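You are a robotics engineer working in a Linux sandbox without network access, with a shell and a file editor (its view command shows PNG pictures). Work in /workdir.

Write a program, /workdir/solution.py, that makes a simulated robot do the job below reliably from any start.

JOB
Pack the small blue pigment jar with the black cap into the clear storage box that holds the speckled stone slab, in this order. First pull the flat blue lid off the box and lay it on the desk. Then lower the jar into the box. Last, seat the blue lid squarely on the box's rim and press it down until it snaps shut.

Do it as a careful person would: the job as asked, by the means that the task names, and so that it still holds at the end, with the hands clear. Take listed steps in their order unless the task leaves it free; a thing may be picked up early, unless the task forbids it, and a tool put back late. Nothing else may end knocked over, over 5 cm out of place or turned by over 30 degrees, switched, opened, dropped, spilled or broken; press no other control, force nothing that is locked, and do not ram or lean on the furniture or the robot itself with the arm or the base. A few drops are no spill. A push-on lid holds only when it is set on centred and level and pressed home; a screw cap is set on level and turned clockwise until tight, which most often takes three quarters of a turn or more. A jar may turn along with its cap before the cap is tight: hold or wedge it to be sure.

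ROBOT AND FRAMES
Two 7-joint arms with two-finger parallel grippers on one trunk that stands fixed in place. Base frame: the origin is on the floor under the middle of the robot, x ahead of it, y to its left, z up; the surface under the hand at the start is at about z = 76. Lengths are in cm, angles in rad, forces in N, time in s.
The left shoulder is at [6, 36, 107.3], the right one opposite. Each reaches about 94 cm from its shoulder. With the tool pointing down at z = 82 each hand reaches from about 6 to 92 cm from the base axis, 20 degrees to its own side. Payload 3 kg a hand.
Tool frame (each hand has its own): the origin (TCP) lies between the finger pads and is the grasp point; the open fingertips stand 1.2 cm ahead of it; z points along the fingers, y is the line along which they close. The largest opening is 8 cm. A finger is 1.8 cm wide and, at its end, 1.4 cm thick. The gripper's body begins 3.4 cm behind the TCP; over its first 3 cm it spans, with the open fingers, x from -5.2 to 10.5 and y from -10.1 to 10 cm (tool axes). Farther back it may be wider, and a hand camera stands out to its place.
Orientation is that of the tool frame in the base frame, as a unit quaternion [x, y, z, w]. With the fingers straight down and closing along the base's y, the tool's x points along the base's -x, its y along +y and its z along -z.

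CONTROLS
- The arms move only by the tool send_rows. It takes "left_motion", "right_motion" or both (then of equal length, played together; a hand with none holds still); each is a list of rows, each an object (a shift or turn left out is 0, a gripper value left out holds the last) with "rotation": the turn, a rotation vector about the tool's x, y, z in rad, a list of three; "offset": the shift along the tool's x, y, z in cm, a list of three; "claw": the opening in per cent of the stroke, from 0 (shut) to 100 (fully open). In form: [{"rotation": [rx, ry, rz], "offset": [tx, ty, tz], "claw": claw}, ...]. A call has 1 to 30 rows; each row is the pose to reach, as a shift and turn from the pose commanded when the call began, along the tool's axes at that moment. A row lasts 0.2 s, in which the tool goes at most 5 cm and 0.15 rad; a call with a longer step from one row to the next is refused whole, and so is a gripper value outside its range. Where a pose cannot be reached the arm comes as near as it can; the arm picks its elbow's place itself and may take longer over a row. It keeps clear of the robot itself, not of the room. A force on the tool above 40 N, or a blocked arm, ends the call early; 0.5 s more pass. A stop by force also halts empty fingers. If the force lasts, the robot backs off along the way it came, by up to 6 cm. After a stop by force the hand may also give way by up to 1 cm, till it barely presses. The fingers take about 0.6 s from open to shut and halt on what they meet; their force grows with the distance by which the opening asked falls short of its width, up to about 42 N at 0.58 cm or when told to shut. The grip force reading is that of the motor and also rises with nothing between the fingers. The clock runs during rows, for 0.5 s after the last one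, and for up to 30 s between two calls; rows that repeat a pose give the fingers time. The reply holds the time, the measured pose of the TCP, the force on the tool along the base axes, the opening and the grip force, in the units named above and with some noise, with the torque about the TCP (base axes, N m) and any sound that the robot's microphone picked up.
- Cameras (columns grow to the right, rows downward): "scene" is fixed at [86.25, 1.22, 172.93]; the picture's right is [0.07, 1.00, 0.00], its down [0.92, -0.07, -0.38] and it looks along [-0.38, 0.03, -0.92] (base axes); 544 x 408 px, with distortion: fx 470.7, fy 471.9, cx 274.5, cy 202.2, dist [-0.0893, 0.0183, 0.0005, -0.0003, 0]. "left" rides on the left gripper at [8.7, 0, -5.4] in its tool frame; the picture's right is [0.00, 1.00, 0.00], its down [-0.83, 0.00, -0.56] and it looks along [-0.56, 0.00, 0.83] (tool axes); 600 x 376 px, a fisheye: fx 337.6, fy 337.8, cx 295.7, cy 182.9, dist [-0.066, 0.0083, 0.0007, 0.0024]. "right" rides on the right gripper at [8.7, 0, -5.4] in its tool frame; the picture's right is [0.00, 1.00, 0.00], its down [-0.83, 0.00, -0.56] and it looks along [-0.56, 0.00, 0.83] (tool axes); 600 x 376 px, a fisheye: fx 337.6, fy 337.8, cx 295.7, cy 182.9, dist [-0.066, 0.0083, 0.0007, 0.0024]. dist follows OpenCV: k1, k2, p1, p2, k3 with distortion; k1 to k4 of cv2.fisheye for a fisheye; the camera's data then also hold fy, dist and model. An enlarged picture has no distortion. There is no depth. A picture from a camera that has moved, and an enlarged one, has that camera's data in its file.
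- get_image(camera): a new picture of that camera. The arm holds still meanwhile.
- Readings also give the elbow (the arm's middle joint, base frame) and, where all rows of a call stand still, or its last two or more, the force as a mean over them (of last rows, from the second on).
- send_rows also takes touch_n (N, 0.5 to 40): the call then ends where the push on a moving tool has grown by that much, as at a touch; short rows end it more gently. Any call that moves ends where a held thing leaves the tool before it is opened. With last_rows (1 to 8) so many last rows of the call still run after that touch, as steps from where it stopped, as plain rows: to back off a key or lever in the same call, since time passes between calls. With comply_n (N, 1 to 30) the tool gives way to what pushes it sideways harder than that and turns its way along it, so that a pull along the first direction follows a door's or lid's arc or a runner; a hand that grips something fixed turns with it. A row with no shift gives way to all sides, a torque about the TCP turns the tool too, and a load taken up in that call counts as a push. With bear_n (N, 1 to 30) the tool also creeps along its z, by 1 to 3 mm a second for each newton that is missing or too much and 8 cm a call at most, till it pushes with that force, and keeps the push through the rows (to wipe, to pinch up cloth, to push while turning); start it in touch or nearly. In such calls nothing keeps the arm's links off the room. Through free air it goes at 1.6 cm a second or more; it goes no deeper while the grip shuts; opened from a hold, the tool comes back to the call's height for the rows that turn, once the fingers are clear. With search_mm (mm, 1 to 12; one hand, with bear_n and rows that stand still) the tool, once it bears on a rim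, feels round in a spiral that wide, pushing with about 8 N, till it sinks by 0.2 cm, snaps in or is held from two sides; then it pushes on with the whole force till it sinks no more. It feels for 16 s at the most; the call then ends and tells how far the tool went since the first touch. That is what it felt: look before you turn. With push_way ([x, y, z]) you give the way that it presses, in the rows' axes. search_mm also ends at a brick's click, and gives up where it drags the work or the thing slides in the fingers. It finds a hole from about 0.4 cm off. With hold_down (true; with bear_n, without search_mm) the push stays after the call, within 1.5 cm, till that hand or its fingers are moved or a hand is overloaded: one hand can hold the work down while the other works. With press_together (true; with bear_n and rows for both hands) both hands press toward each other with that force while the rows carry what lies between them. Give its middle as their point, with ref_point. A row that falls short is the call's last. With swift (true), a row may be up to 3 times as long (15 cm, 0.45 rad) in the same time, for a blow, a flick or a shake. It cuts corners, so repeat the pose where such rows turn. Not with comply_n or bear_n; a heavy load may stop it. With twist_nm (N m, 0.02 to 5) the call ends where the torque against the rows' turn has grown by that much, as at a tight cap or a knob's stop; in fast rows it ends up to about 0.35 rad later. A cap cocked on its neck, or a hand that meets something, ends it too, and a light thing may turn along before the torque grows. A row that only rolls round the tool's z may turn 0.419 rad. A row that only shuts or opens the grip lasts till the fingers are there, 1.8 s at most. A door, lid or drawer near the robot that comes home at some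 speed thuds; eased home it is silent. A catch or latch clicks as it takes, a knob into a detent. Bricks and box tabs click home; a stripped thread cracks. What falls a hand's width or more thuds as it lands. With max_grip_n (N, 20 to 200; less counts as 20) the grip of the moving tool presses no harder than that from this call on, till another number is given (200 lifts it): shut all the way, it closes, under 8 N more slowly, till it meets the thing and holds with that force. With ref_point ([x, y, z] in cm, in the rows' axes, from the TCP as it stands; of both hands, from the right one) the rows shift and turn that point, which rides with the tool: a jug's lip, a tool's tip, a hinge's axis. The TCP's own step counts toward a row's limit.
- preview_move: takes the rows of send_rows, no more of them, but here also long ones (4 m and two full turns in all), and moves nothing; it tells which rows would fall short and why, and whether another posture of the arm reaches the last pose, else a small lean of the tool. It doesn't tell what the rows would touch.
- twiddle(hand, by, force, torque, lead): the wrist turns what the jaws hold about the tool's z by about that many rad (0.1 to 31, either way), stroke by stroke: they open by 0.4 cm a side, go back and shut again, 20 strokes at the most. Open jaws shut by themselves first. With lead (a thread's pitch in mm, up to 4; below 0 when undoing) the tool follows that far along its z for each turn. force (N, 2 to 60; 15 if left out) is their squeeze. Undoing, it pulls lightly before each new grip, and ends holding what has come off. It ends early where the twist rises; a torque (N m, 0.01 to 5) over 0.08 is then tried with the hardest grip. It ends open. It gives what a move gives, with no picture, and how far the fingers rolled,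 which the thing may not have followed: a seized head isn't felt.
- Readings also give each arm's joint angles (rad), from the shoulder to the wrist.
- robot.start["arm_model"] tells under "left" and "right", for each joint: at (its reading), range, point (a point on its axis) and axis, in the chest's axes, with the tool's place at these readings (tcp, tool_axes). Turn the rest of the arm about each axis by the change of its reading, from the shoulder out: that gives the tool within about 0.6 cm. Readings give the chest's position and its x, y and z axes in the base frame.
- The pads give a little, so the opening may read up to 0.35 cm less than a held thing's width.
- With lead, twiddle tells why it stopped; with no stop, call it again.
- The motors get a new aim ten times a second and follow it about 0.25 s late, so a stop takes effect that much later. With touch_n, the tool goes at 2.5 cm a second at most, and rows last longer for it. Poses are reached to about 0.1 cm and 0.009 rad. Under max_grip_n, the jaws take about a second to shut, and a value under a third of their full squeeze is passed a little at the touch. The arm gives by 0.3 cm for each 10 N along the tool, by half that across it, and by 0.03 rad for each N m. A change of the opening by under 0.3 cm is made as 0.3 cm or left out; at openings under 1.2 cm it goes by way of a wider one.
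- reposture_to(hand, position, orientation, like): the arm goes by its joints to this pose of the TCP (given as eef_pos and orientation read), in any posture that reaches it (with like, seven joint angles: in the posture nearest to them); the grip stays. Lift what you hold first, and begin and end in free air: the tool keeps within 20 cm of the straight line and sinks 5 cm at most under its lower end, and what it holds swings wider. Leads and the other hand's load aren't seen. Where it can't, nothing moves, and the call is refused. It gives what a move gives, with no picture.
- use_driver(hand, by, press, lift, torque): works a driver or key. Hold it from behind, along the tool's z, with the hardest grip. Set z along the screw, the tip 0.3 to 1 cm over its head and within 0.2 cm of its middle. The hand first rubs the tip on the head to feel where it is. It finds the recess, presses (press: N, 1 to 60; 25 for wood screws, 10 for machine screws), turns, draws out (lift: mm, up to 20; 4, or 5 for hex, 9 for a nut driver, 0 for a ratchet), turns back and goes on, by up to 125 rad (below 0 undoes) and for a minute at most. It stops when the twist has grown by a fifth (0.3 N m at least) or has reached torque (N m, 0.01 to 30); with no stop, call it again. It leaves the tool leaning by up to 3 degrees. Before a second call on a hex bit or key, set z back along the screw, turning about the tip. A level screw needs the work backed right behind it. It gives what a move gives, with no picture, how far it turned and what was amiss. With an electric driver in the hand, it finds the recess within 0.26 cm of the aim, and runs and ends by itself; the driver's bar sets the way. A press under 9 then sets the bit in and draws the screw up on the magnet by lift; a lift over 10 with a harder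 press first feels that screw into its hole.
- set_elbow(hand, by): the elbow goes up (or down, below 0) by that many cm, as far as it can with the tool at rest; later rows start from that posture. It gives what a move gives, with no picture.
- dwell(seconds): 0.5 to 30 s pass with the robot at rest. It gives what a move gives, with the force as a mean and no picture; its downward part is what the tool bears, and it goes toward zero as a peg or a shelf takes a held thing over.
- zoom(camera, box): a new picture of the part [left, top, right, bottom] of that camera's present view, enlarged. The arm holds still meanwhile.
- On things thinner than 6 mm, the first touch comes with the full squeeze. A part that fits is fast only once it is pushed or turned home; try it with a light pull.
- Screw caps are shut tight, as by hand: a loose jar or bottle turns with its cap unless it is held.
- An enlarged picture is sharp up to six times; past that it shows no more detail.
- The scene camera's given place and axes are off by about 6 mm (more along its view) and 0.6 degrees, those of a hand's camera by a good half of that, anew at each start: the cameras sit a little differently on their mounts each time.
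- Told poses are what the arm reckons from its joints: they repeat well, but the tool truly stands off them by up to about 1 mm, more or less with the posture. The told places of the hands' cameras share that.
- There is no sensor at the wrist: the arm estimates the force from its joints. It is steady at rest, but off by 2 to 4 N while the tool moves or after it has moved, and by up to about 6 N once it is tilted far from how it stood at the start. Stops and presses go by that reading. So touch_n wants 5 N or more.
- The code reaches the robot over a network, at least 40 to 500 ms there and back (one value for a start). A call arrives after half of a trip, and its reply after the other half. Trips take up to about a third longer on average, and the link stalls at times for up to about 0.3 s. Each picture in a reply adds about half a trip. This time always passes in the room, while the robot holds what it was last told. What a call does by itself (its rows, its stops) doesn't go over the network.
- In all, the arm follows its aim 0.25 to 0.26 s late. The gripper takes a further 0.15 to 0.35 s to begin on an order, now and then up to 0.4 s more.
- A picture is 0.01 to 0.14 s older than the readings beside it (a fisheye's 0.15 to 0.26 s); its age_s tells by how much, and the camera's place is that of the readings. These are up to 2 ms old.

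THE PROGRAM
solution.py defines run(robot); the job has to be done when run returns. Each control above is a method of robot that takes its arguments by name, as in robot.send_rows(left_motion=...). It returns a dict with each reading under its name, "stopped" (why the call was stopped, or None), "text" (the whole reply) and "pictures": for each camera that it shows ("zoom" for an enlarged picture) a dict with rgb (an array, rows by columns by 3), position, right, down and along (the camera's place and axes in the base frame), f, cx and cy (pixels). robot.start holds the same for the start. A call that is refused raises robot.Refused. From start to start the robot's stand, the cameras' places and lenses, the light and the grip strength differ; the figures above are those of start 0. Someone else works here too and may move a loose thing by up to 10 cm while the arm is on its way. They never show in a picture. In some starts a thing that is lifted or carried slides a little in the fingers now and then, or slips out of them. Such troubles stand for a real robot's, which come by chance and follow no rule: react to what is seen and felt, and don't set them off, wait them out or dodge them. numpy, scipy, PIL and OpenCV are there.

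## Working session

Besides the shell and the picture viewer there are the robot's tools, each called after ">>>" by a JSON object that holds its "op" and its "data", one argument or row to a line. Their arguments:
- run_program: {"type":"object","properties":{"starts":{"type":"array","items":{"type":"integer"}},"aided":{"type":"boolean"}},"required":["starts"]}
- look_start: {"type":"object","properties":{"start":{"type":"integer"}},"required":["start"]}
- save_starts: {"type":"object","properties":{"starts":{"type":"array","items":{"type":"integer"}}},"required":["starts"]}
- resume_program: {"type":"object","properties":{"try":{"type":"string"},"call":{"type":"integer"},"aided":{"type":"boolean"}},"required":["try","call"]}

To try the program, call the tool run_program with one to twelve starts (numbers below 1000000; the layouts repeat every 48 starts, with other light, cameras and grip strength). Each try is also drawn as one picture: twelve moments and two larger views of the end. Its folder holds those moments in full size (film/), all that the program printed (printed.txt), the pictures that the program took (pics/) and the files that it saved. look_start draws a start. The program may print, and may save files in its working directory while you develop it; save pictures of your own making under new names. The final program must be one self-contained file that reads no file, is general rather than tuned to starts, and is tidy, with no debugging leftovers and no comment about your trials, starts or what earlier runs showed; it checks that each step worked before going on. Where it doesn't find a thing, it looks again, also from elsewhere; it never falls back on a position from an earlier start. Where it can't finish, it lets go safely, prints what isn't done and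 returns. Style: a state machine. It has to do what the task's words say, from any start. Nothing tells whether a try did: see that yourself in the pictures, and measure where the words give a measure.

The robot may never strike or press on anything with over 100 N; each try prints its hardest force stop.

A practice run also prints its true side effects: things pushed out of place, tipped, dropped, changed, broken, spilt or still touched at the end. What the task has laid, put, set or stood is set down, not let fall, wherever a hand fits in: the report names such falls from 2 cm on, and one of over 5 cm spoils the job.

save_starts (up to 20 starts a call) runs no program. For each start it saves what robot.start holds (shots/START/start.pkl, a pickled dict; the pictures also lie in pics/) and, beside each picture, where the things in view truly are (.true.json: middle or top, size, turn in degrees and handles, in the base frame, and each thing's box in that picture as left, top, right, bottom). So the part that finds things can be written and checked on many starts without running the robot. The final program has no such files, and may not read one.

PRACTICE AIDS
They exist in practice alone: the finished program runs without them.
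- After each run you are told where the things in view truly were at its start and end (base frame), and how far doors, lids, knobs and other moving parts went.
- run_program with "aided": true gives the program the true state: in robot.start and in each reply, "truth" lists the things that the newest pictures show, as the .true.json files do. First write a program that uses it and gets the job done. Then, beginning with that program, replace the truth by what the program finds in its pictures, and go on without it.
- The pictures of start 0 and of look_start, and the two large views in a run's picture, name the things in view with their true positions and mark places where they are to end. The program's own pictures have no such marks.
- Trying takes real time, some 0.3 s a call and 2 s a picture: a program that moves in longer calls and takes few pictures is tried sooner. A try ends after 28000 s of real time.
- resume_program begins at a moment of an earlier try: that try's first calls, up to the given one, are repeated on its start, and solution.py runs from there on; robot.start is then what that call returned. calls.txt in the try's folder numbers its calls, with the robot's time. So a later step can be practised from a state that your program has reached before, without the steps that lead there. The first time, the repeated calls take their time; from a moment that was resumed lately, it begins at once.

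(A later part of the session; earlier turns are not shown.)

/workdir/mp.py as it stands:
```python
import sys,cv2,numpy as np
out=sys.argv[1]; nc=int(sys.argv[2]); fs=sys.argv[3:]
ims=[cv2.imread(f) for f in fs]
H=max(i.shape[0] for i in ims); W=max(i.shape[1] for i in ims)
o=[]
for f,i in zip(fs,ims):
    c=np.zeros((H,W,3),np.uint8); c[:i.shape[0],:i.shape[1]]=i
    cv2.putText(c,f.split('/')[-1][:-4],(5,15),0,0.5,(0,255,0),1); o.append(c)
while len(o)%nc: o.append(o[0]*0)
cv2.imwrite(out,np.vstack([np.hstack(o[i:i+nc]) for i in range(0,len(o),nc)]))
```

>>> {"op": "run_program", "data": {
  "starts": [4,5,6,7,8,9,10,11,12,13],
  "aided": true
}}

```text
start 4: the program ran to its end; ended at 182 s after 95 calls; force stops 0; side effects: none; picture: runs/022_start4/film.png
truly, at the start (base frame, cm): clear storage box middle [60.0, 5.0, 81.6], turned -90.0 degrees; lapis jar middle [63.0, 30.0, 79.7], turned -90.0 degrees; storage box lid middle [60.0, 5.0, 87.9], turned -90.0 degrees; padded envelope middle [78.4, -17.0, 76.4], turned -87.0 degrees; ink slab middle [60.0, 5.0, 77.0], turned 0.0 degrees; leaflet middle [78.2, 1.0, 76.0], its own corners [[72.9, 8.5, 76.0], [73.0, -6.5, 76.0], [83.5, -6.5, 76.0], [83.4, 8.5, 76.0]], 100% lying open; seal embosser lever middle [99.0, -10.5, 88.5], turned to -0.0 degrees (shut 0.0, open 20.0); ink pad middle [78.0, -32.0, 76.7], turned -90.0 degrees
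truly, at the end (base frame, cm): clear storage box middle [60.2, 5.1, 81.6], turned -90.0 degrees; lapis jar middle [60.2, 5.2, 81.3], turned -89.0 degrees; storage box lid middle [60.2, 5.1, 87.9], turned -90.0 degrees; ink slab middle [60.2, 5.1, 77.0], turned 0.0 degrees; leaflet middle [78.2, 1.0, 76.0], its own corners [[72.9, 8.5, 76.0], [73.0, -6.5, 76.0], [83.5, -6.5, 76.0], [83.4, 8.5, 76.0]], 100% lying open; price list middle [78.2, 35.0, 76.0], its own corners [[72.7, 42.3, 76.0], [73.2, 27.3, 76.0], [83.7, 27.7, 76.0], [83.2, 42.7, 76.0]], 100% lying open; certificate middle [78.2, 18.0, 76.0], turned -92.0 degrees; letter scale switch middle [87.1, 33.3, 79.3], slid to 0.0 (shut 0.0, open 1.4); padded envelope middle [78.4, -17.0, 76.4], turned -87.0 degrees; tare key middle [87.3, 21.5, 78.9], slid to -0.0 (shut 0.0, open 0.3); blunt pencil middle [73.5, 54.8, 76.4], turned 1.0 degrees; hole punch lever middle [94.6, 8.0, 82.6], turned to -0.0 degrees (shut 0.0, open 20.0); blunt pencil middle [75.5, 54.8, 76.4], turned 1.0 degrees; adder plus key middle [88.9, 42.5, 79.5], slid to -0.0 (shut 0.0, open 0.3); blunt pencil middle [77.5, 54.8, 76.4], turned 0.0 degrees; adder equals key middle [88.9, 45.5, 79.5], slid to -0.0 (shut 0.0, open 0.3)
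truly, parts that move: seal embosser lever turns from 0 (shut) to 20 (open) degrees: -0 at the start, -0 to -0 on the way, -0 at the end; hole punch lever turns from 0 (shut) to 20 (open) degrees: -0 at the start, -0 to -0 on the way, -0 at the end; letter scale switch slides from 0 (shut) to 14 (open) mm: 0 at the start, 0 to 0 on the way, 0 at the end; tare key slides from 0 (shut) to 3 (open) mm: -0 at the start, -0 to -0 on the way, -0 at the end; adder plus key slides from 0 (shut) to 3 (open) mm: -0 at the start, -0 to -0 on the way, -0 at the end; adder equals key slides from 0 (shut) to 3 (open) mm: -0 at the start, -0 to -0 on the way, -0 at the end; adder minus key slides from 0 (shut) to 3 (open) mm: -0 at the start, -0 to -0 on the way, -0 at the end; adder zero key slides from 0 (shut) to 3 (open) mm: -0 at the start, -0 to -0 on the way, -0 at the end

find_box@0 err [-0.04  0.08  0.08] cam [0.08 0.45 0.  ] 
pry_lid@14 <heard: pop> F [ -3.2 -16.7   1.6] was [ -3.  -16.4  -0.5] spot [ -0.5  -31.25  -0.08] 
lay_lid@39 lid-box [0.   0.   0.01] true [0.1 0.  0. ] sq15 {L 59.5 -26.2 76.7 0 0} 
stow_jar@76 jarerr [ 0.03 -0.06] {J 60.1 5.2 93.5 1 0} <stopped in row 13 (left hand): the force on the tool changed by as much as was asked; the > {J 60.2 5.2 81.3 1 0} 
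replace_lid@129 sq14 
centre_lid@165 {L 60.1 5.1 88.1 0 0} lid-box [-0.01  0.02 -0.4 ] true [-0.1  0.1  0. ] 
press_lid@167 <heard: snap> F [-4.8 -5.2 20.4] was [-2.2 -2.9 18.1] Done: the jar is in the box and the lid has snapped shut.

start 5: the program ran to its end; ended at 181 s after 95 calls; force stops 0; side effects: none; picture: runs/022_start5/film.png
truly, at the start (base frame, cm): clear storage box middle [65.0, 0.0, 81.6], turned -90.0 degrees; lapis jar middle [68.0, 25.0, 79.7], turned -90.0 degrees; storage box lid middle [65.0, 0.0, 87.9], turned -90.0 degrees
truly, at the end (base frame, cm): clear storage box middle [65.1, 0.0, 81.6], turned -89.0 degrees; lapis jar middle [65.0, 0.3, 81.3], turned -89.0 degrees; storage box lid middle [65.1, 0.0, 87.9], turned -90.0 degrees; ink slab middle [65.1, 0.0, 77.0], turned 1.0 degrees; leaflet middle [83.2, -4.0, 76.0], its own corners [[78.0, 3.5, 76.0], [77.9, -11.5, 76.0], [88.4, -11.5, 76.0], [88.4, 3.5, 76.0]], 100% lying open; price list middle [83.2, 30.0, 76.0], its own corners [[77.7, 37.3, 76.0], [78.2, 22.3, 76.0], [88.7, 22.7, 76.0], [88.2, 37.7, 76.0]], 100% lying open; certificate middle [83.2, 13.0, 76.0], turned -92.0 degrees; letter scale switch middle [92.1, 28.3, 79.3], slid to 0.0 (shut 0.0, open 1.4); padded envelope middle [83.4, -22.0, 76.4], turned -87.0 degrees; tare key middle [92.3, 16.5, 78.9], slid to -0.0 (shut 0.0, open 0.3); blunt pencil middle [78.5, 49.8, 76.4], turned 1.0 degrees; hole punch lever middle [99.6, 3.0, 82.6], turned to -0.0 degrees (shut 0.0, open 20.0); blunt pencil middle [80.5, 49.8, 76.4], turned 1.0 degrees; adder plus key middle [93.9, 37.5, 79.5], slid to -0.0 (shut 0.0, open 0.3); blunt pencil middle [82.5, 49.8, 76.4], turned 0.0 degrees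; adder equals key middle [93.9, 40.5, 79.5], slid to -0.0 (shut 0.0, open 0.3)
truly, parts that move: seal embosser lever turns from 0 (shut) to 20 (open) degrees: -0 at the start, -0 to -0 on the way, -0 at the end; desk stamp drawer slides from 0 (shut) to 360 (open) mm: 0 at the start, 0 to 0 on the way, 0 at the end; desk card drawer slides from 0 (shut) to 360 (open) mm: 0 at the start, 0 to 0 on the way, 0 at the end; tare key slides from 0 (shut) to 3 (open) mm: -0 at the start, -0 to -0 on the way, -0 at the end; letter scale switch slides from 0 (shut) to 14 (open) mm: 0 at the start, 0 to 0 on the way, 0 at the end; hole punch lever turns from 0 (shut) to 20 (open) degrees: -0 at the start, -0 to -0 on the way, -0 at the end; adder plus key slides from 0 (shut) to 3 (open) mm: -0 at the start, -0 to -0 on the way, -0 at the end; adder equals key slides from 0 (shut) to 3 (open) mm: -0 at the start, -0 to -0 on the way, -0 at the end

find_box@0 err [0.   0.07 0.42] cam [-0.23 -0.28  0.  ] 
pry_lid@13 <heard: pop> F [ -0.9 -17.8   1.3] was [  1.2 -13.4  -1.3] spot [ -0.5  -31.25  -0.42] 
lay_lid@39 lid-box [-0.   -0.03 -0.05] true [0. 0. 0.] sq15 {L 64.4 -31.3 76.7 -1 0} 
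stow_jar@75 jarerr [-0.02 -0.24] {J 65 0.4 93.4 1 1} <stopped in row 13 (left hand): the force on the tool changed by as much as was asked; the > {J 65 0.3 81.3 1 0} 
replace_lid@128 sq16 
centre_lid@164 {L 65.1 0.1 88.1 0 0} lid-box [-0.02  0.   -0.33] true [ 0.   0.1 -1. ] 
press_lid@166 <heard: snap> F [-8.7 -3.9 21.7] was [-3.  -2.7 18.4] Done: the jar is in the box and the lid has snapped shut.

start 6: the program ran to its end; ended at 172 s after 103 calls; force stops 0; side effects: none; picture: runs/022_start6/film.png
truly, at the start (base frame, cm): clear storage box middle [60.0, 0.0, 81.6], turned -90.0 degrees; lapis jar middle [63.0, 25.0, 79.7], turned -90.0 degrees; storage box lid middle [60.0, 0.0, 87.9], turned -90.0 degrees; ink slab middle [60.0, 0.0, 77.0], turned 0.0 degrees
truly, at the end (base frame, cm): clear storage box middle [60.1, -0.2, 81.6], turned -89.0 degrees; lapis jar middle [60.0, -0.3, 81.3], turned -89.0 degrees; storage box lid middle [60.1, -0.2, 87.9], turned -89.0 degrees; ink slab middle [60.1, -0.2, 77.0], turned 1.0 degrees; leaflet middle [78.2, -4.0, 76.0], its own corners [[73.0, 3.5, 76.0], [72.9, -11.5, 76.0], [83.4, -11.5, 76.0], [83.4, 3.5, 76.0]], 100% lying open; price list middle [78.2, 30.0, 76.0], its own corners [[72.7, 37.3, 76.0], [73.2, 22.3, 76.0], [83.7, 22.7, 76.0], [83.2, 37.7, 76.0]], 100% lying open; certificate middle [78.2, 13.0, 76.0], turned -92.0 degrees; letter scale switch middle [87.1, 28.3, 79.3], slid to 0.0 (shut 0.0, open 1.4); padded envelope middle [78.4, -22.0, 76.4], turned -87.0 degrees; tare key middle [87.3, 16.5, 78.9], slid to -0.0 (shut 0.0, open 0.3); blunt pencil middle [73.5, 49.8, 76.4], turned 1.0 degrees; hole punch lever middle [94.6, 3.0, 82.6], turned to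 -0.0 degrees (shut 0.0, open 20.0); blunt pencil middle [75.5, 49.8, 76.4], turned 1.0 degrees; adder plus key middle [88.9, 37.5, 79.5], slid to -0.0 (shut 0.0, open 0.3); blunt pencil middle [77.5, 49.8, 76.4], turned 0.0 degrees; adder equals key middle [88.9, 40.5, 79.5], slid to -0.0 (shut 0.0, open 0.3)
truly, parts that move: seal embosser lever turns from 0 (shut) to 20 (open) degrees: -0 at the start, -0 to -0 on the way, -0 at the end; desk stamp drawer slides from 0 (shut) to 360 (open) mm: 0 at the start, 0 to 0 on the way, 0 at the end; letter scale switch slides from 0 (shut) to 14 (open) mm: 0 at the start, 0 to 0 on the way, 0 at the end; tare key slides from 0 (shut) to 3 (open) mm: -0 at the start, -0 to -0 on the way, -0 at the end; desk card drawer slides from 0 (shut) to 360 (open) mm: 0 at the start, 0 to 0 on the way, 0 at the end; hole punch lever turns from 0 (shut) to 20 (open) degrees: -0 at the start, -0 to -0 on the way, -0 at the end; adder plus key slides from 0 (shut) to 3 (open) mm: -0 at the start, -0 to -0 on the way, -0 at the end; adder equals key slides from 0 (shut) to 3 (open) mm: -0 at the start, -0 to -0 on the way, -0 at the end

find_box@0 err [-0.06 -0.21  0.14] cam [-0.32  0.27  0.  ] 
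pry_lid@12 <heard: pop> F [ -1.7 -12.3  -0.4] was [  0.5 -12.2  -1.6] spot [ -0.5  -31.25  -0.14] 
lay_lid@33 lid-box [0.01 0.   0.01] true [0.  0.1 0. ] sq16 {L 59.3 -31.4 76.7 0 0} 
stow_jar@65 jarerr [ 0.12 -0.12] {J 60 -0.2 93.6 1 1} <stopped in row 13 (left hand): the force on the tool changed by as much as was asked; the > {J 60 -0.3 81.3 1 0} 
replace_lid@109 sq16 
centre_lid@141 {L 60.2 -0.3 88.1 1 0} lid-box [ 0.17 -0.12  0.28] true [ 0.2 -0.1  0. ] sq15 
centre_lid@157 lid-box [-0.03 -0.01  0.1 ] true [0. 0. 0.] 
press_lid@159 <heard: snap> F [-4.5 -2.9 19.7] was [-4.4 -0.9 17.2] Done: the jar is in the box and the lid has snapped shut.

start 7: the program ran to its end; ended at 197 s after 112 calls; force stops 0; side effects: none; picture: runs/022_start7/film.png
truly, at the start (base frame, cm): clear storage box middle [55.0, 5.0, 81.6], turned -90.0 degrees; lapis jar middle [58.0, 30.0, 79.7], turned -90.0 degrees; storage box lid middle [55.0, 5.0, 87.9], turned -90.0 degrees; padded envelope middle [73.4, -17.0, 76.4], turned -87.0 degrees; price list middle [73.2, 35.0, 76.0], its own corners [[67.7, 42.3, 76.0], [68.2, 27.3, 76.0], [78.7, 27.7, 76.0], [78.2, 42.7, 76.0]], 100% lying open; ink pad middle [73.0, -32.0, 76.7], turned -90.0 degrees; blunt pencil middle [68.5, 54.8, 76.4], turned 1.0 degrees; letter scale switch middle [82.1, 33.3, 79.3], slid to 0.0 (shut 0.0, open 1.4); blunt pencil middle [70.5, 54.8, 76.4], turned 1.0 degrees; ink slab middle [55.0, 5.0, 77.0], turned 0.0 degrees; blunt pencil middle [72.5, 54.8, 76.4], turned 0.0 degrees; adder plus key middle [84.0, 42.5, 79.5], slid to -0.0 (shut 0.0, open 0.3); adder equals key middle [84.0, 45.5, 79.5], slid to -0.0 (shut 0.0, open 0.3); adder zero key middle [84.0, 48.5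, 79.5], slid to -0.0 (shut 0.0, open 0.3); rubber stamp middle [71.0, -43.0, 79.7], turned -90.0 degrees; leaflet middle [73.2, 1.0, 76.0], its own corners [[68.0, 8.5, 76.0], [67.9, -6.5, 76.0], [78.4, -6.5, 76.0], [78.4, 8.5, 76.0]], 100% lying open
truly, at the end (base frame, cm): clear storage box middle [55.2, 4.7, 81.6], turned -90.0 degrees; lapis jar middle [55.1, 4.9, 81.3], turned -92.0 degrees; storage box lid middle [55.2, 4.7, 87.9], turned -90.0 degrees; ink slab middle [55.1, 4.8, 77.0], turned 0.0 degrees; leaflet middle [73.2, 1.0, 76.0], its own corners [[68.0, 8.5, 76.0], [67.9, -6.5, 76.0], [78.4, -6.5, 76.0], [78.4, 8.5, 76.0]], 100% lying open; price list middle [73.2, 35.0, 76.0], its own corners [[67.7, 42.3, 76.0], [68.2, 27.3, 76.0], [78.7, 27.7, 76.0], [78.2, 42.7, 76.0]], 100% lying open; certificate middle [73.2, 18.0, 76.0], turned -92.0 degrees; letter scale switch middle [82.1, 33.3, 79.3], slid to 0.0 (shut 0.0, open 1.4); padded envelope middle [73.4, -17.0, 76.4], turned -87.0 degrees; tare key middle [82.3, 21.5, 78.9], slid to -0.0 (shut 0.0, open 0.3); blunt pencil middle [68.5, 54.8, 76.4], turned 1.0 degrees; hole punch lever middle [89.6, 8.0, 82.6], turned to -0.0 degrees (shut 0.0, open 20.0); blunt pencil middle [70.5, 54.8, 76.4], turned 1.0 degrees; adder plus key middle [84.0, 42.5, 79.5], slid to -0.0 (shut 0.0, open 0.3); blunt pencil middle [72.5, 54.8, 76.4], turned 0.0 degrees; adder equals key middle [84.0, 45.5, 79.5], slid to -0.0 (shut 0.0, open 0.3)
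truly, parts that move: letter scale switch slides from 0 (shut) to 14 (open) mm: 0 at the start, 0 to 0 on the way, 0 at the end; adder plus key slides from 0 (shut) to 3 (open) mm: -0 at the start, -0 to -0 on the way, -0 at the end; adder equals key slides from 0 (shut) to 3 (open) mm: -0 at the start, -0 to -0 on the way, -0 at the end; adder zero key slides from 0 (shut) to 3 (open) mm: -0 at the start, -0 to -0 on the way, -0 at the end; tare key slides from 0 (shut) to 3 (open) mm: -0 at the start, -0 to -0 on the way, -0 at the end; seal embosser lever turns from 0 (shut) to 20 (open) degrees: -0 at the start, -0 to -0 on the way, -0 at the end; hole punch lever turns from 0 (shut) to 20 (open) degrees: -0 at the start, -0 to -0 on the way, -0 at the end; adder minus key slides from 0 (shut) to 3 (open) mm: -0 at the start, -0 to -0 on the way, -0 at the end

find_box@0 err [-0.04 -0.08  0.  ] cam [-0.27  0.29  0.  ] 
pry_lid@13 <heard: pop> F [ -4.2 -15.2   1.8] was [ -2.1 -14.7  -1.7] spot [ -0.5  -31.25  -0.  ] 
lay_lid@34 lid-box [-0.   -0.03  0.02] true [0. 0. 0.] sq16 {L 54.4 -26.4 76.7 0 0} 
stow_jar@68 jarerr [-0.03 -0.06] <stopped in row 6 (left hand): the held thing left the tool; the commanded pose is now the > stow_jar: stopped in row 6 (left hand): the held thing left the tool; the commanded pose is now the measured one

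stow_jar@104 {J 61.2 30.8 79.7 0 0} {J 60.8 36.4 79.7 -3 0} jarerr [-0.02 -0.14] {J 55.2 5 93.4 -2 0} <stopped in row 12 (left hand): the force on the tool changed by as much as was asked; the > {J 55 5 81.3 -2 0} 
replace_lid@149 sq18 
centre_lid@183 {L 55.1 4.7 88.1 0 0} lid-box [ 0.   -0.03 -0.07] true [-0.1  0.   0. ] 
press_lid@184 <heard: snap> F [-1.4 -3.5 16.6] was [-0.2 -2.3 13. ] Done: the jar is in the box and the lid has snapped shut.

start 8: the program ran to its end; ended at 273 s after 119 calls; force stops 1, the hardest at 48 N; side effects: lidded box was pushed out of place; picture: runs/022_start8/film.png
truly, at the start (base frame, cm): clear storage box middle [65.0, 5.0, 81.6], turned -90.0 degrees; lapis jar middle [68.0, 30.0, 79.7], turned -90.0 degrees; storage box lid middle [65.0, 5.0, 87.9], turned -90.0 degrees; ink slab middle [65.0, 5.0, 77.0], turned 0.0 degrees; padded envelope middle [83.4, -17.0, 76.4], turned -87.0 degrees
truly, at the end (base frame, cm): clear storage box middle [64.6, -26.3, 81.6], turned -90.0 degrees; lapis jar middle [68.0, 30.0, 79.7], turned -90.0 degrees; storage box lid middle [64.6, -26.3, 87.9], turned -90.0 degrees
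truly, parts that move: seal embosser lever turns from 0 (shut) to 20 (open) degrees: -0 at the start, -0 to -0 on the way, -0 at the end; desk card drawer slides from 0 (shut) to 360 (open) mm: 0 at the start, 0 to 0 on the way, 0 at the end; tare key slides from 0 (shut) to 3 (open) mm: -0 at the start, -0 to -0 on the way, -0 at the end; letter scale switch slides from 0 (shut) to 14 (open) mm: 0 at the start, 0 to 0 on the way, 0 at the end; desk stamp drawer slides from 0 (shut) to 360 (open) mm: 0 at the start, 0 to 0 on the way, 0 at the end; hole punch lever turns from 0 (shut) to 20 (open) degrees: -0 at the start, -0 to -0 on the way, -0 at the end; adder plus key slides from 0 (shut) to 3 (open) mm: -0 at the start, -0 to -0 on the way, -0 at the end

find_box@0 err [-0.12 -0.01  0.2 ] cam [ 0.32 -0.63  0.  ] 
pry_lid@13 <heard: pop> F [ -1.7 -14.9  -1.7] was [  0.  -14.2  -2.2] <heard: snap> F [ -3.2 -16.3  10. ] was [ -1.7 -14.9  -1.7] spot [ -0.5  -31.25  -0.2 ] 
lay_lid@36 lid-box [ 0.01 -0.03  0.  ] true [0. 0. 0.] sq15 <stopped in row 5 (right hand): the force on the tool passed its limit at 48 N (the reading> lay_lid: stopped in row 5 (right hand): the force on the tool passed its limit at 48 N (the readings are from after the stop); the commanded pose is now the measured one

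lay_lid@65 {B 64.6 -26.3 81.6 0 0} {L 64.6 -26.3 87.9 0 0} lay_lid: the box is not to be seen

lay_lid@100 lay_lid: the box is not to be seen

lay_lid@142 lay_lid: the box is not to be seen

lay_lid@184 lay_lid: the box is not to be seen

lay_lid@226 lay_lid: the box is not to be seen
Not done: take the lid off, put the jar into the box, snap the lid shut. Stuck at lay_lid: the box is not to be seen.

start 9: the program ran to its end; ended at 177 s after 91 calls; force stops 0; side effects: none; picture: runs/022_start9/film.png
truly, at the start (base frame, cm): clear storage box middle [60.0, 5.0, 81.6], turned -90.0 degrees; lapis jar middle [63.0, 30.0, 79.7], turned -90.0 degrees; storage box lid middle [60.0, 5.0, 87.9], turned -90.0 degrees; ink slab middle [60.0, 5.0, 77.0], turned 0.0 degrees
truly, at the end (base frame, cm): clear storage box middle [60.1, 4.8, 81.6], turned -89.0 degrees; lapis jar middle [60.0, 4.9, 81.3], turned -89.0 degrees; storage box lid middle [60.1, 4.8, 87.9], turned -89.0 degrees; ink slab middle [60.1, 4.9, 77.0], turned 1.0 degrees; leaflet middle [78.2, 1.0, 76.0], its own corners [[73.0, 8.5, 76.0], [72.9, -6.5, 76.0], [83.4, -6.5, 76.0], [83.4, 8.5, 76.0]], 100% lying open; price list middle [78.2, 35.0, 76.0], its own corners [[72.7, 42.3, 76.0], [73.2, 27.3, 76.0], [83.7, 27.7, 76.0], [83.2, 42.7, 76.0]], 100% lying open; certificate middle [78.2, 18.0, 76.0], turned -92.0 degrees; letter scale switch middle [87.1, 33.3, 79.3], slid to 0.0 (shut 0.0, open 1.4); padded envelope middle [78.4, -17.0, 76.4], turned -87.0 degrees; tare key middle [87.3, 21.5, 78.9], slid to -0.0 (shut 0.0, open 0.3); blunt pencil middle [73.5, 54.8, 76.4], turned 1.0 degrees; hole punch lever middle [94.6, 8.0, 82.6], turned to -0.0 degrees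 (shut 0.0, open 20.0); blunt pencil middle [75.5, 54.8, 76.4], turned 1.0 degrees; adder plus key middle [89.0, 42.5, 79.5], slid to -0.0 (shut 0.0, open 0.3); blunt pencil middle [77.5, 54.8, 76.4], turned 0.0 degrees; adder equals key middle [89.0, 45.5, 79.5], slid to -0.0 (shut 0.0, open 0.3)
truly, parts that move: seal embosser lever turns from 0 (shut) to 20 (open) degrees: -0 at the start, -0 to -0 on the way, -0 at the end; desk card drawer slides from 0 (shut) to 360 (open) mm: 0 at the start, 0 to 0 on the way, 0 at the end; desk stamp drawer slides from 0 (shut) to 360 (open) mm: 0 at the start, 0 to 0 on the way, 0 at the end; tare key slides from 0 (shut) to 3 (open) mm: -0 at the start, -0 to -0 on the way, -0 at the end; letter scale switch slides from 0 (shut) to 14 (open) mm: 0 at the start, 0 to 0 on the way, 0 at the end; hole punch lever turns from 0 (shut) to 20 (open) degrees: -0 at the start, -0 to -0 on the way, -0 at the end; adder plus key slides from 0 (shut) to 3 (open) mm: -0 at the start, -0 to -0 on the way, -0 at the end; adder equals key slides from 0 (shut) to 3 (open) mm: -0 at the start, -0 to -0 on the way, -0 at the end

find_box@0 err [-0.12 -0.06  0.23] cam [0.18 0.28 0.  ] 
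pry_lid@13 <heard: pop> F [  1.  -19.7  -0.7] was [  2.3 -19.4  -3.1] spot [ -0.5  -31.25  -0.23] 
lay_lid@38 lid-box [-0.   -0.03 -0.02] true [0. 0. 0.] sq15 {L 59.5 -26.4 76.7 0 0} 
stow_jar@74 jarerr [ 0.04 -0.02] {J 59.9 4.8 93.4 1 0} <stopped in row 13 (left hand): the force on the tool changed by as much as was asked; the > {J 60 4.9 81.3 1 0} 
replace_lid@126 sq16 
centre_lid@162 {L 60.1 4.8 88.1 1 0} lid-box [-0.06 -0.02  0.2 ] true [0. 0. 0.] 
press_lid@164 <heard: snap> F [-5.4 -5.5 19.8] was [-2.7 -3.1 17.5] Done: the jar is in the box and the lid has snapped shut.

start 10: the program ran to its end; ended at 162 s after 92 calls; force stops 0; side effects: none; picture: runs/022_start10/film.png
truly, at the start (base frame, cm): clear storage box middle [65.0, 0.0, 81.6], turned -90.0 degrees; lapis jar middle [68.0, 25.0, 79.7], turned -90.0 degrees; storage box lid middle [65.0, 0.0, 87.9], turned -90.0 degrees; padded envelope middle [83.4, -22.0, 76.4], turned -87.0 degrees; ink slab middle [65.0, 0.0, 77.0], turned 0.0 degrees; ink pad middle [83.0, -37.0, 76.7], turned -90.0 degrees; rubber stamp middle [81.0, -48.0, 79.7], turned -90.0 degrees; leaflet middle [83.2, -4.0, 76.0], its own corners [[78.0, 3.5, 76.0], [77.9, -11.5, 76.0], [88.4, -11.5, 76.0], [88.4, 3.5, 76.0]], 100% lying open
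truly, at the end (base frame, cm): clear storage box middle [65.2, -0.1, 81.6], turned -89.0 degrees; lapis jar middle [65.1, 0.0, 81.3], turned -89.0 degrees; storage box lid middle [65.2, -0.1, 87.9], turned -90.0 degrees; ink slab middle [65.1, 0.0, 77.0], turned 1.0 degrees; leaflet middle [83.2, -4.0, 76.0], its own corners [[78.0, 3.5, 76.0], [77.9, -11.5, 76.0], [88.4, -11.5, 76.0], [88.4, 3.5, 76.0]], 100% lying open; price list middle [83.2, 30.0, 76.0], its own corners [[77.7, 37.3, 76.0], [78.2, 22.3, 76.0], [88.7, 22.7, 76.0], [88.2, 37.7, 76.0]], 100% lying open; certificate middle [83.2, 13.0, 76.0], turned -92.0 degrees; letter scale switch middle [92.1, 28.3, 79.3], slid to 0.0 (shut 0.0, open 1.4); padded envelope middle [83.4, -22.0, 76.4], turned -87.0 degrees; tare key middle [92.3, 16.5, 78.9], slid to -0.0 (shut 0.0, open 0.3); blunt pencil middle [78.5, 49.8, 76.4], turned 1.0 degrees; hole punch lever middle [99.6, 3.0, 82.6], turned to -0.0 degrees (shut 0.0, open 20.0); blunt pencil middle [80.5, 49.8, 76.4], turned 1.0 degrees; adder plus key middle [93.9, 37.5, 79.5], slid to -0.0 (shut 0.0, open 0.3); blunt pencil middle [82.5, 49.8, 76.4], turned 0.0 degrees; adder equals key middle [93.9, 40.5, 79.5], slid to -0.0 (shut 0.0, open 0.3)
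truly, parts that move: seal embosser lever turns from 0 (shut) to 20 (open) degrees: -0 at the start, -0 to -0 on the way, -0 at the end; desk card drawer slides from 0 (shut) to 360 (open) mm: 0 at the start, 0 to 0 on the way, 0 at the end; letter scale switch slides from 0 (shut) to 14 (open) mm: 0 at the start, 0 to 0 on the way, 0 at the end; tare key slides from 0 (shut) to 3 (open) mm: -0 at the start, -0 to -0 on the way, -0 at the end; desk stamp drawer slides from 0 (shut) to 360 (open) mm: 0 at the start, 0 to 0 on the way, 0 at the end; hole punch lever turns from 0 (shut) to 20 (open) degrees: -0 at the start, -0 to -0 on the way, -0 at the end; adder plus key slides from 0 (shut) to 3 (open) mm: -0 at the start, -0 to -0 on the way, -0 at the end; adder equals key slides from 0 (shut) to 3 (open) mm: -0 at the start, -0 to -0 on the way, -0 at the end

find_box@0 err [-0.09  0.01  0.31] cam [ 0.44 -0.45  0.  ] 
pry_lid@12 <heard: pop> F [  6.  -13.8  -5.2] was [  5.  -14.7  -6.9] spot [ -0.5  -31.25  -0.31] 
lay_lid@34 lid-box [-0.01 -0.   -0.02] true [0. 0. 0.] sq15 {L 64.6 -31.3 76.7 0 0} 
stow_jar@67 jarerr [-0.04  0.02] {J 65.1 0 93.5 1 0} <stopped in row 13 (left hand): the force on the tool changed by as much as was asked; the > {J 65.1 0 81.3 1 0} 
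replace_lid@113 sq15 
centre_lid@146 {L 65.1 -0.1 88.1 0 0} lid-box [ 0.    0.02 -0.5 ] true [ 0.  0. -1.] 
press_lid@148 <heard: snap> F [-4.8 -2.4 20.5] was [-3.9 -1.7 19.3] Done: the jar is in the box and the lid has snapped shut.

start 11: the program ran to its end; ended at 154 s after 91 calls; force stops 0; side effects: none; picture: runs/022_start11/film.png
truly, at the start (base frame, cm): clear storage box middle [60.0, 0.0, 81.6], turned -90.0 degrees; lapis jar middle [63.0, 25.0, 79.7], turned -90.0 degrees; storage box lid middle [60.0, 0.0, 87.9], turned -90.0 degrees; price list middle [78.2, 30.0, 76.0], its own corners [[72.7, 37.3, 76.0], [73.2, 22.3, 76.0], [83.7, 22.7, 76.0], [83.2, 37.7, 76.0]], 100% lying open; certificate middle [78.2, 13.0, 76.0], turned -92.0 degrees; letter scale switch middle [87.1, 28.3, 79.3], slid to 0.0 (shut 0.0, open 1.4); ink slab middle [60.0, 0.0, 77.0], turned 0.0 degrees; blunt pencil middle [73.5, 49.8, 76.4], turned 1.0 degrees; tare key middle [87.3, 16.5, 78.9], slid to -0.0 (shut 0.0, open 0.3); blunt pencil middle [75.5, 49.8, 76.4], turned 1.0 degrees; adder plus key middle [88.9, 37.5, 79.5], slid to -0.0 (shut 0.0, open 0.3); blunt pencil middle [77.5, 49.8, 76.4], turned 0.0 degrees
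truly, at the end (base frame, cm): clear storage box middle [60.3, -0.1, 81.6], turned -89.0 degrees; lapis jar middle [66.7, -2.7, 81.3], turned -85.0 degrees; storage box lid middle [60.3, -0.1, 87.9], turned -90.0 degrees; ink slab middle [60.1, -0.1, 77.0], turned 0.0 degrees; leaflet middle [78.2, -4.0, 76.0], its own corners [[73.0, 3.5, 76.0], [72.9, -11.5, 76.0], [83.4, -11.5, 76.0], [83.4, 3.5, 76.0]], 100% lying open; price list middle [78.2, 30.0, 76.0], its own corners [[72.7, 37.3, 76.0], [73.2, 22.3, 76.0], [83.7, 22.7, 76.0], [83.2, 37.7, 76.0]], 100% lying open; certificate middle [78.2, 13.0, 76.0], turned -92.0 degrees; letter scale switch middle [87.1, 28.3, 79.3], slid to 0.0 (shut 0.0, open 1.4); padded envelope middle [78.4, -22.0, 76.4], turned -87.0 degrees; tare key middle [87.3, 16.5, 78.9], slid to -0.0 (shut 0.0, open 0.3); desk stamp drawer middle [69.1, 26.6, 65.0], slid to 0.0 (shut 0.0, open 36.0); blunt pencil middle [73.5, 49.8, 76.4], turned 1.0 degrees; hole punch lever middle [94.6, 3.0, 82.6], turned to -0.0 degrees (shut 0.0, open 20.0); blunt pencil middle [75.5, 49.8, 76.4], turned 1.0 degrees; adder plus key middle [88.9, 37.5, 79.5], slid to -0.0 (shut 0.0, open 0.3); blunt pencil middle [77.5, 49.8, 76.4], turned 0.0 degrees
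truly, parts that move: letter scale switch slides from 0 (shut) to 14 (open) mm: 0 at the start, 0 to 0 on the way, 0 at the end; tare key slides from 0 (shut) to 3 (open) mm: -0 at the start, -0 to -0 on the way, -0 at the end; adder plus key slides from 0 (shut) to 3 (open) mm: -0 at the start, -0 to -0 on the way, -0 at the end; seal embosser lever turns from 0 (shut) to 20 (open) degrees: -0 at the start, -0 to -0 on the way, -0 at the end; desk stamp drawer slides from 0 (shut) to 360 (open) mm: 0 at the start, 0 to 0 on the way, 0 at the end; desk card drawer slides from 0 (shut) to 360 (open) mm: 0 at the start, 0 to 0 on the way, 0 at the end; hole punch lever turns from 0 (shut) to 20 (open) degrees: -0 at the start, -0 to -0 on the way, -0 at the end; adder equals key slides from 0 (shut) to 3 (open) mm: -0 at the start, -0 to -0 on the way, -0 at the end

find_box@0 err [-0.14 -0.05 -0.1 ] cam [ 0.17 -0.18  0.  ] 
pry_lid@12 <heard: pop> F [  0.5 -18.8  -2.4] was [  1.4 -18.6  -3.8] spot [ -0.5  -31.25   0.1 ] 
lay_lid@32 lid-box [-0.    0.01  0.02] true [0. 0. 0.] sq15 {L 59.4 -31.3 76.7 1 0} 
stow_jar@64 jarerr [-0.05 -0.08] {J 60 0 93.6 1 0} <stopped in row 13 (left hand): the force on the tool changed by as much as was asked; the > {J 59.9 -0.1 81.3 1 0} 
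replace_lid@108 sq15 
centre_lid@139 {J 66.6 -2.7 81.3 5 0} {L 60.2 -0.1 88.1 0 0} lid-box [ 0.12  0.02 -0.25] true [-0.1  0.  -1. ] 
press_lid@141 <heard: snap> F [-5.2 -5.3 18.9] was [-1.1 -2.7 15.3] Done: the jar is in the box and the lid has snapped shut.

start 12: the program ran to its end; ended at 158 s after 92 calls; force stops 0; side effects: none; picture: runs/022_start12/film.png
truly, at the start (base frame, cm): clear storage box middle [55.0, 5.0, 81.6], turned -90.0 degrees; lapis jar middle [58.0, 30.0, 79.7], turned -90.0 degrees; storage box lid middle [55.0, 5.0, 87.9], turned -90.0 degrees; seal embosser lever middle [94.0, -10.5, 88.5], turned to -0.0 degrees (shut 0.0, open 20.0); padded envelope middle [73.4, -17.0, 76.4], turned -87.0 degrees; leaflet middle [73.2, 1.0, 76.0], its own corners [[68.0, 8.5, 76.0], [67.9, -6.5, 76.0], [78.4, -6.5, 76.0], [78.4, 8.5, 76.0]], 100% lying open; ink slab middle [55.0, 5.0, 77.0], turned 0.0 degrees
truly, at the end (base frame, cm): clear storage box middle [55.0, 4.9, 81.6], turned -90.0 degrees; lapis jar middle [55.0, 5.0, 81.3], turned -90.0 degrees; storage box lid middle [55.0, 4.9, 87.9], turned -90.0 degrees; ink slab middle [55.1, 4.9, 77.0], turned 0.0 degrees; leaflet middle [73.2, 1.0, 76.0], its own corners [[68.0, 8.5, 76.0], [67.9, -6.5, 76.0], [78.4, -6.5, 76.0], [78.4, 8.5, 76.0]], 100% lying open; price list middle [73.2, 35.0, 76.0], its own corners [[67.7, 42.3, 76.0], [68.2, 27.3, 76.0], [78.7, 27.7, 76.0], [78.2, 42.7, 76.0]], 100% lying open; certificate middle [73.2, 18.0, 76.0], turned -92.0 degrees; letter scale switch middle [82.1, 33.3, 79.3], slid to 0.0 (shut 0.0, open 1.4); padded envelope middle [73.4, -17.0, 76.4], turned -87.0 degrees; tare key middle [82.3, 21.5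, 78.9], slid to -0.0 (shut 0.0, open 0.3); blunt pencil middle [68.5, 54.8, 76.4], turned 1.0 degrees; hole punch lever middle [89.6, 8.0, 82.6], turned to -0.0 degrees (shut 0.0, open 20.0); blunt pencil middle [70.5, 54.8, 76.4], turned 1.0 degrees; adder plus key middle [84.0, 42.5, 79.5], slid to -0.0 (shut 0.0, open 0.3); blunt pencil middle [72.5, 54.8, 76.4], turned 0.0 degrees; adder equals key middle [84.0, 45.5, 79.5], slid to -0.0 (shut 0.0, open 0.3)
truly, parts that move: seal embosser lever turns from 0 (shut) to 20 (open) degrees: -0 at the start, -0 to -0 on the way, -0 at the end; tare key slides from 0 (shut) to 3 (open) mm: -0 at the start, -0 to -0 on the way, -0 at the end; letter scale switch slides from 0 (shut) to 14 (open) mm: 0 at the start, 0 to 0 on the way, 0 at the end; desk stamp drawer slides from 0 (shut) to 360 (open) mm: 0 at the start, 0 to 0 on the way, 0 at the end; desk card drawer slides from 0 (shut) to 360 (open) mm: 0 at the start, 0 to 0 on the way, 0 at the end; hole punch lever turns from 0 (shut) to 20 (open) degrees: -0 at the start, -0 to -0 on the way, -0 at the end; adder plus key slides from 0 (shut) to 3 (open) mm: -0 at the start, -0 to -0 on the way, -0 at the end; adder equals key slides from 0 (shut) to 3 (open) mm: -0 at the start, -0 to -0 on the way, -0 at the end

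find_box@0 err [-0.18  0.01  0.06] cam [ 0.18 -0.46  0.  ] 
pry_lid@12 <heard: pop> F [  0.5 -15.9   0.9] was [  0.1 -15.5  -1.8] spot [ -0.5  -31.25  -0.06] 
lay_lid@34 lid-box [-0.01 -0.02 -0.03] true [0. 0. 0.] sq17 {L 54.5 -26.3 76.7 0 0} 
stow_jar@66 jarerr [ 0.04 -0.06] {J 54.9 4.9 93.4 0 0} <stopped in row 12 (left hand): the force on the tool changed by as much as was asked; the > {J 55 5 81.3 0 0} 
replace_lid@111 sq16 
centre_lid@143 {L 55 4.9 88.1 0 0} lid-box [-0.04  0.03 -0.37] true [0. 0. 0.] 
press_lid@145 <heard: snap> F [-5.9 -5.8 24.4] was [-0.5 -2.6 19.2] Done: the jar is in the box and the lid has snapped shut.

start 13: the program ran to its end; ended at 290 s after 228 calls; force stops 0; side effects: lapis jar was dropped, not set down; lapis jar was let fall 10 cm into its place; picture: runs/022_start13/film.png
truly, at the start (base frame, cm): clear storage box middle [65.0, 5.0, 81.6], turned -90.0 degrees; lapis jar middle [68.0, 30.0, 79.7], turned -90.0 degrees; storage box lid middle [65.0, 5.0, 87.9], turned -90.0 degrees; price list middle [83.2, 35.0, 76.0], its own corners [[77.7, 42.3, 76.0], [78.2, 27.3, 76.0], [88.7, 27.7, 76.0], [88.2, 42.7, 76.0]], 100% lying open; ink slab middle [65.0, 5.0, 77.0], turned 0.0 degrees
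truly, at the end (base frame, cm): clear storage box middle [65.0, 4.8, 81.6], turned -89.0 degrees; lapis jar middle [54.5, 26.1, 78.6], turned 94.0 degrees
truly, parts that move: seal embosser lever turns from 0 (shut) to 20 (open) degrees: -0 at the start, -0 to -0 on the way, -0 at the end; hole punch lever turns from 0 (shut) to 20 (open) degrees: -0 at the start, -0 to -0 on the way, -0 at the end; letter scale switch slides from 0 (shut) to 14 (open) mm: 0 at the start, 0 to 0 on the way, 0 at the end; desk stamp drawer slides from 0 (shut) to 360 (open) mm: 0 at the start, 0 to 0 on the way, 0 at the end; tare key slides from 0 (shut) to 3 (open) mm: -0 at the start, -0 to -0 on the way, -0 at the end; desk card drawer slides from 0 (shut) to 360 (open) mm: 0 at the start, 0 to 0 on the way, 0 at the end; adder plus key slides from 0 (shut) to 3 (open) mm: -0 at the start, -0 to -0 on the way, -0 at the end; adder equals key slides from 0 (shut) to 3 (open) mm: -0 at the start, -0 to -0 on the way, -0 at the end

find_box@0 err [-0.05 -0.12  0.19] cam [-0.06  0.69  0.  ] 
pry_lid@12 <heard: pop> F [ -1.6 -15.1  -0.2] was [ -2.1 -14.9   0.5] spot [ -0.5  -31.25  -0.19] 
lay_lid@32 lid-box [-0.01 -0.01 -0.07] true [0.  0.1 0. ] sq14 {L 64.6 -26.3 76.7 0 0} 
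stow_jar@64 {J 63.9 23.3 79.7 3 0} {J 62.8 21.5 79.7 4 0} jarerr [ 0.01 -0.13] <heard: thud> <stopped in row 6 (left hand): the held thing left the tool; the commanded pose is now the > stow_jar: stopped in row 6 (left hand): the held thing left the tool; the commanded pose is now the measured one

stow_jar@110 {J 54.5 26.1 78.6 4 91} stow_jar: the jar is not to be seen standing on the desk

stow_jar@145 stow_jar: the jar is not to be seen standing still

stow_jar@201 stow_jar: the jar is not to be seen standing on the desk

stow_jar@227 stow_jar: the jar is not to be seen standing on the desk

stow_jar@250 stow_jar: the jar is not to be seen standing on the desk
Not done: put the jar into the box, snap the lid shut. Stuck at stow_jar: the jar is not to be seen standing on the desk.
```

```bash
cd /workdir; awk '$2>85 && $2<112' runs/022_start13/calls.txt | tr '\n' ';'; echo; awk '$2>85 && $2<106' runs/022_start7/calls.txt | tr '\n' ';'; echo; awk '$2>10 && $2<50' runs/022_start8/calls.txt | tr '\n' ';'; ls runs/022_start13/pics/*.png | xargs -n1 basename | tr '\n' ' ' | cut -c1-500; python - <<'EOF'
import glob,os
fs=sorted(glob.glob('/workdir/runs/022_start13/pics/*left.png'))
os.system('python mp.py /tmp/m.png 3 '+' '.join(fs[5:11]))
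EOF
```

```text
54 87.5 s send_rows;55 90.5 s send_rows;56 92.1 s send_rows;57 92.1 s get_image;58 95.6 s send_rows;59 95.7 s get_image;60 97.7 s send_rows;61 99.6 s send_rows;62 106.2 s send_rows;63 108.1 s send_rows;64 109.9 s send_rows;65 111.3 s send_rows;66 111.4 s zoom;
49 87.5 s send_rows;50 90.6 s send_rows;51 92.2 s send_rows;52 92.3 s get_image;53 95.9 s send_rows;54 96.1 s get_image;55 99.0 s send_rows;56 100.7 s send_rows;57 102.9 s send_rows;58 104.2 s send_rows;59 105.8 s send_rows;
5 11.4 s send_rows;6 12.9 s send_rows;7 13.3 s get_image;8 16.5 s send_rows;9 16.7 s get_image;10 19.6 s send_rows;11 20.8 s send_rows;12 21.9 s send_rows;13 23.1 s send_rows;14 24.2 s send_rows;15 25.8 s send_rows;16 28.1 s send_rows;17 29.8 s send_rows;18 33.0 s send_rows;19 36.5 s send_rows;20 36.8 s get_image;21 40.0 s send_rows;22 43.9 s send_rows;23 44.1 s zoom;24 46.2 s send_rows;25 48.1 s send_rows;26 48.3 s get_image;000_left.png 000_right.png 000_scene.png 001_right.png 003_zoom.png 008_right.png 011_right.png 024_right.png 028_zoom.png 031_right.png 046_zoom.png 050_zoom.png 054_left.png 058_left.png 060_left.png 062_left.png 064_left.png 071_left.png 074_left.png 082_zoom.png 086_left.png 087_right.png 088_scene.png 089_left.png 091_right.png 092_left.png 093_scene.png 095_right.png 099_left.png 102_left.png 103_right.png 104_scene.png 105_left.png 107_right.png 108_left.png 109_scene.png 111_right.png 11
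```

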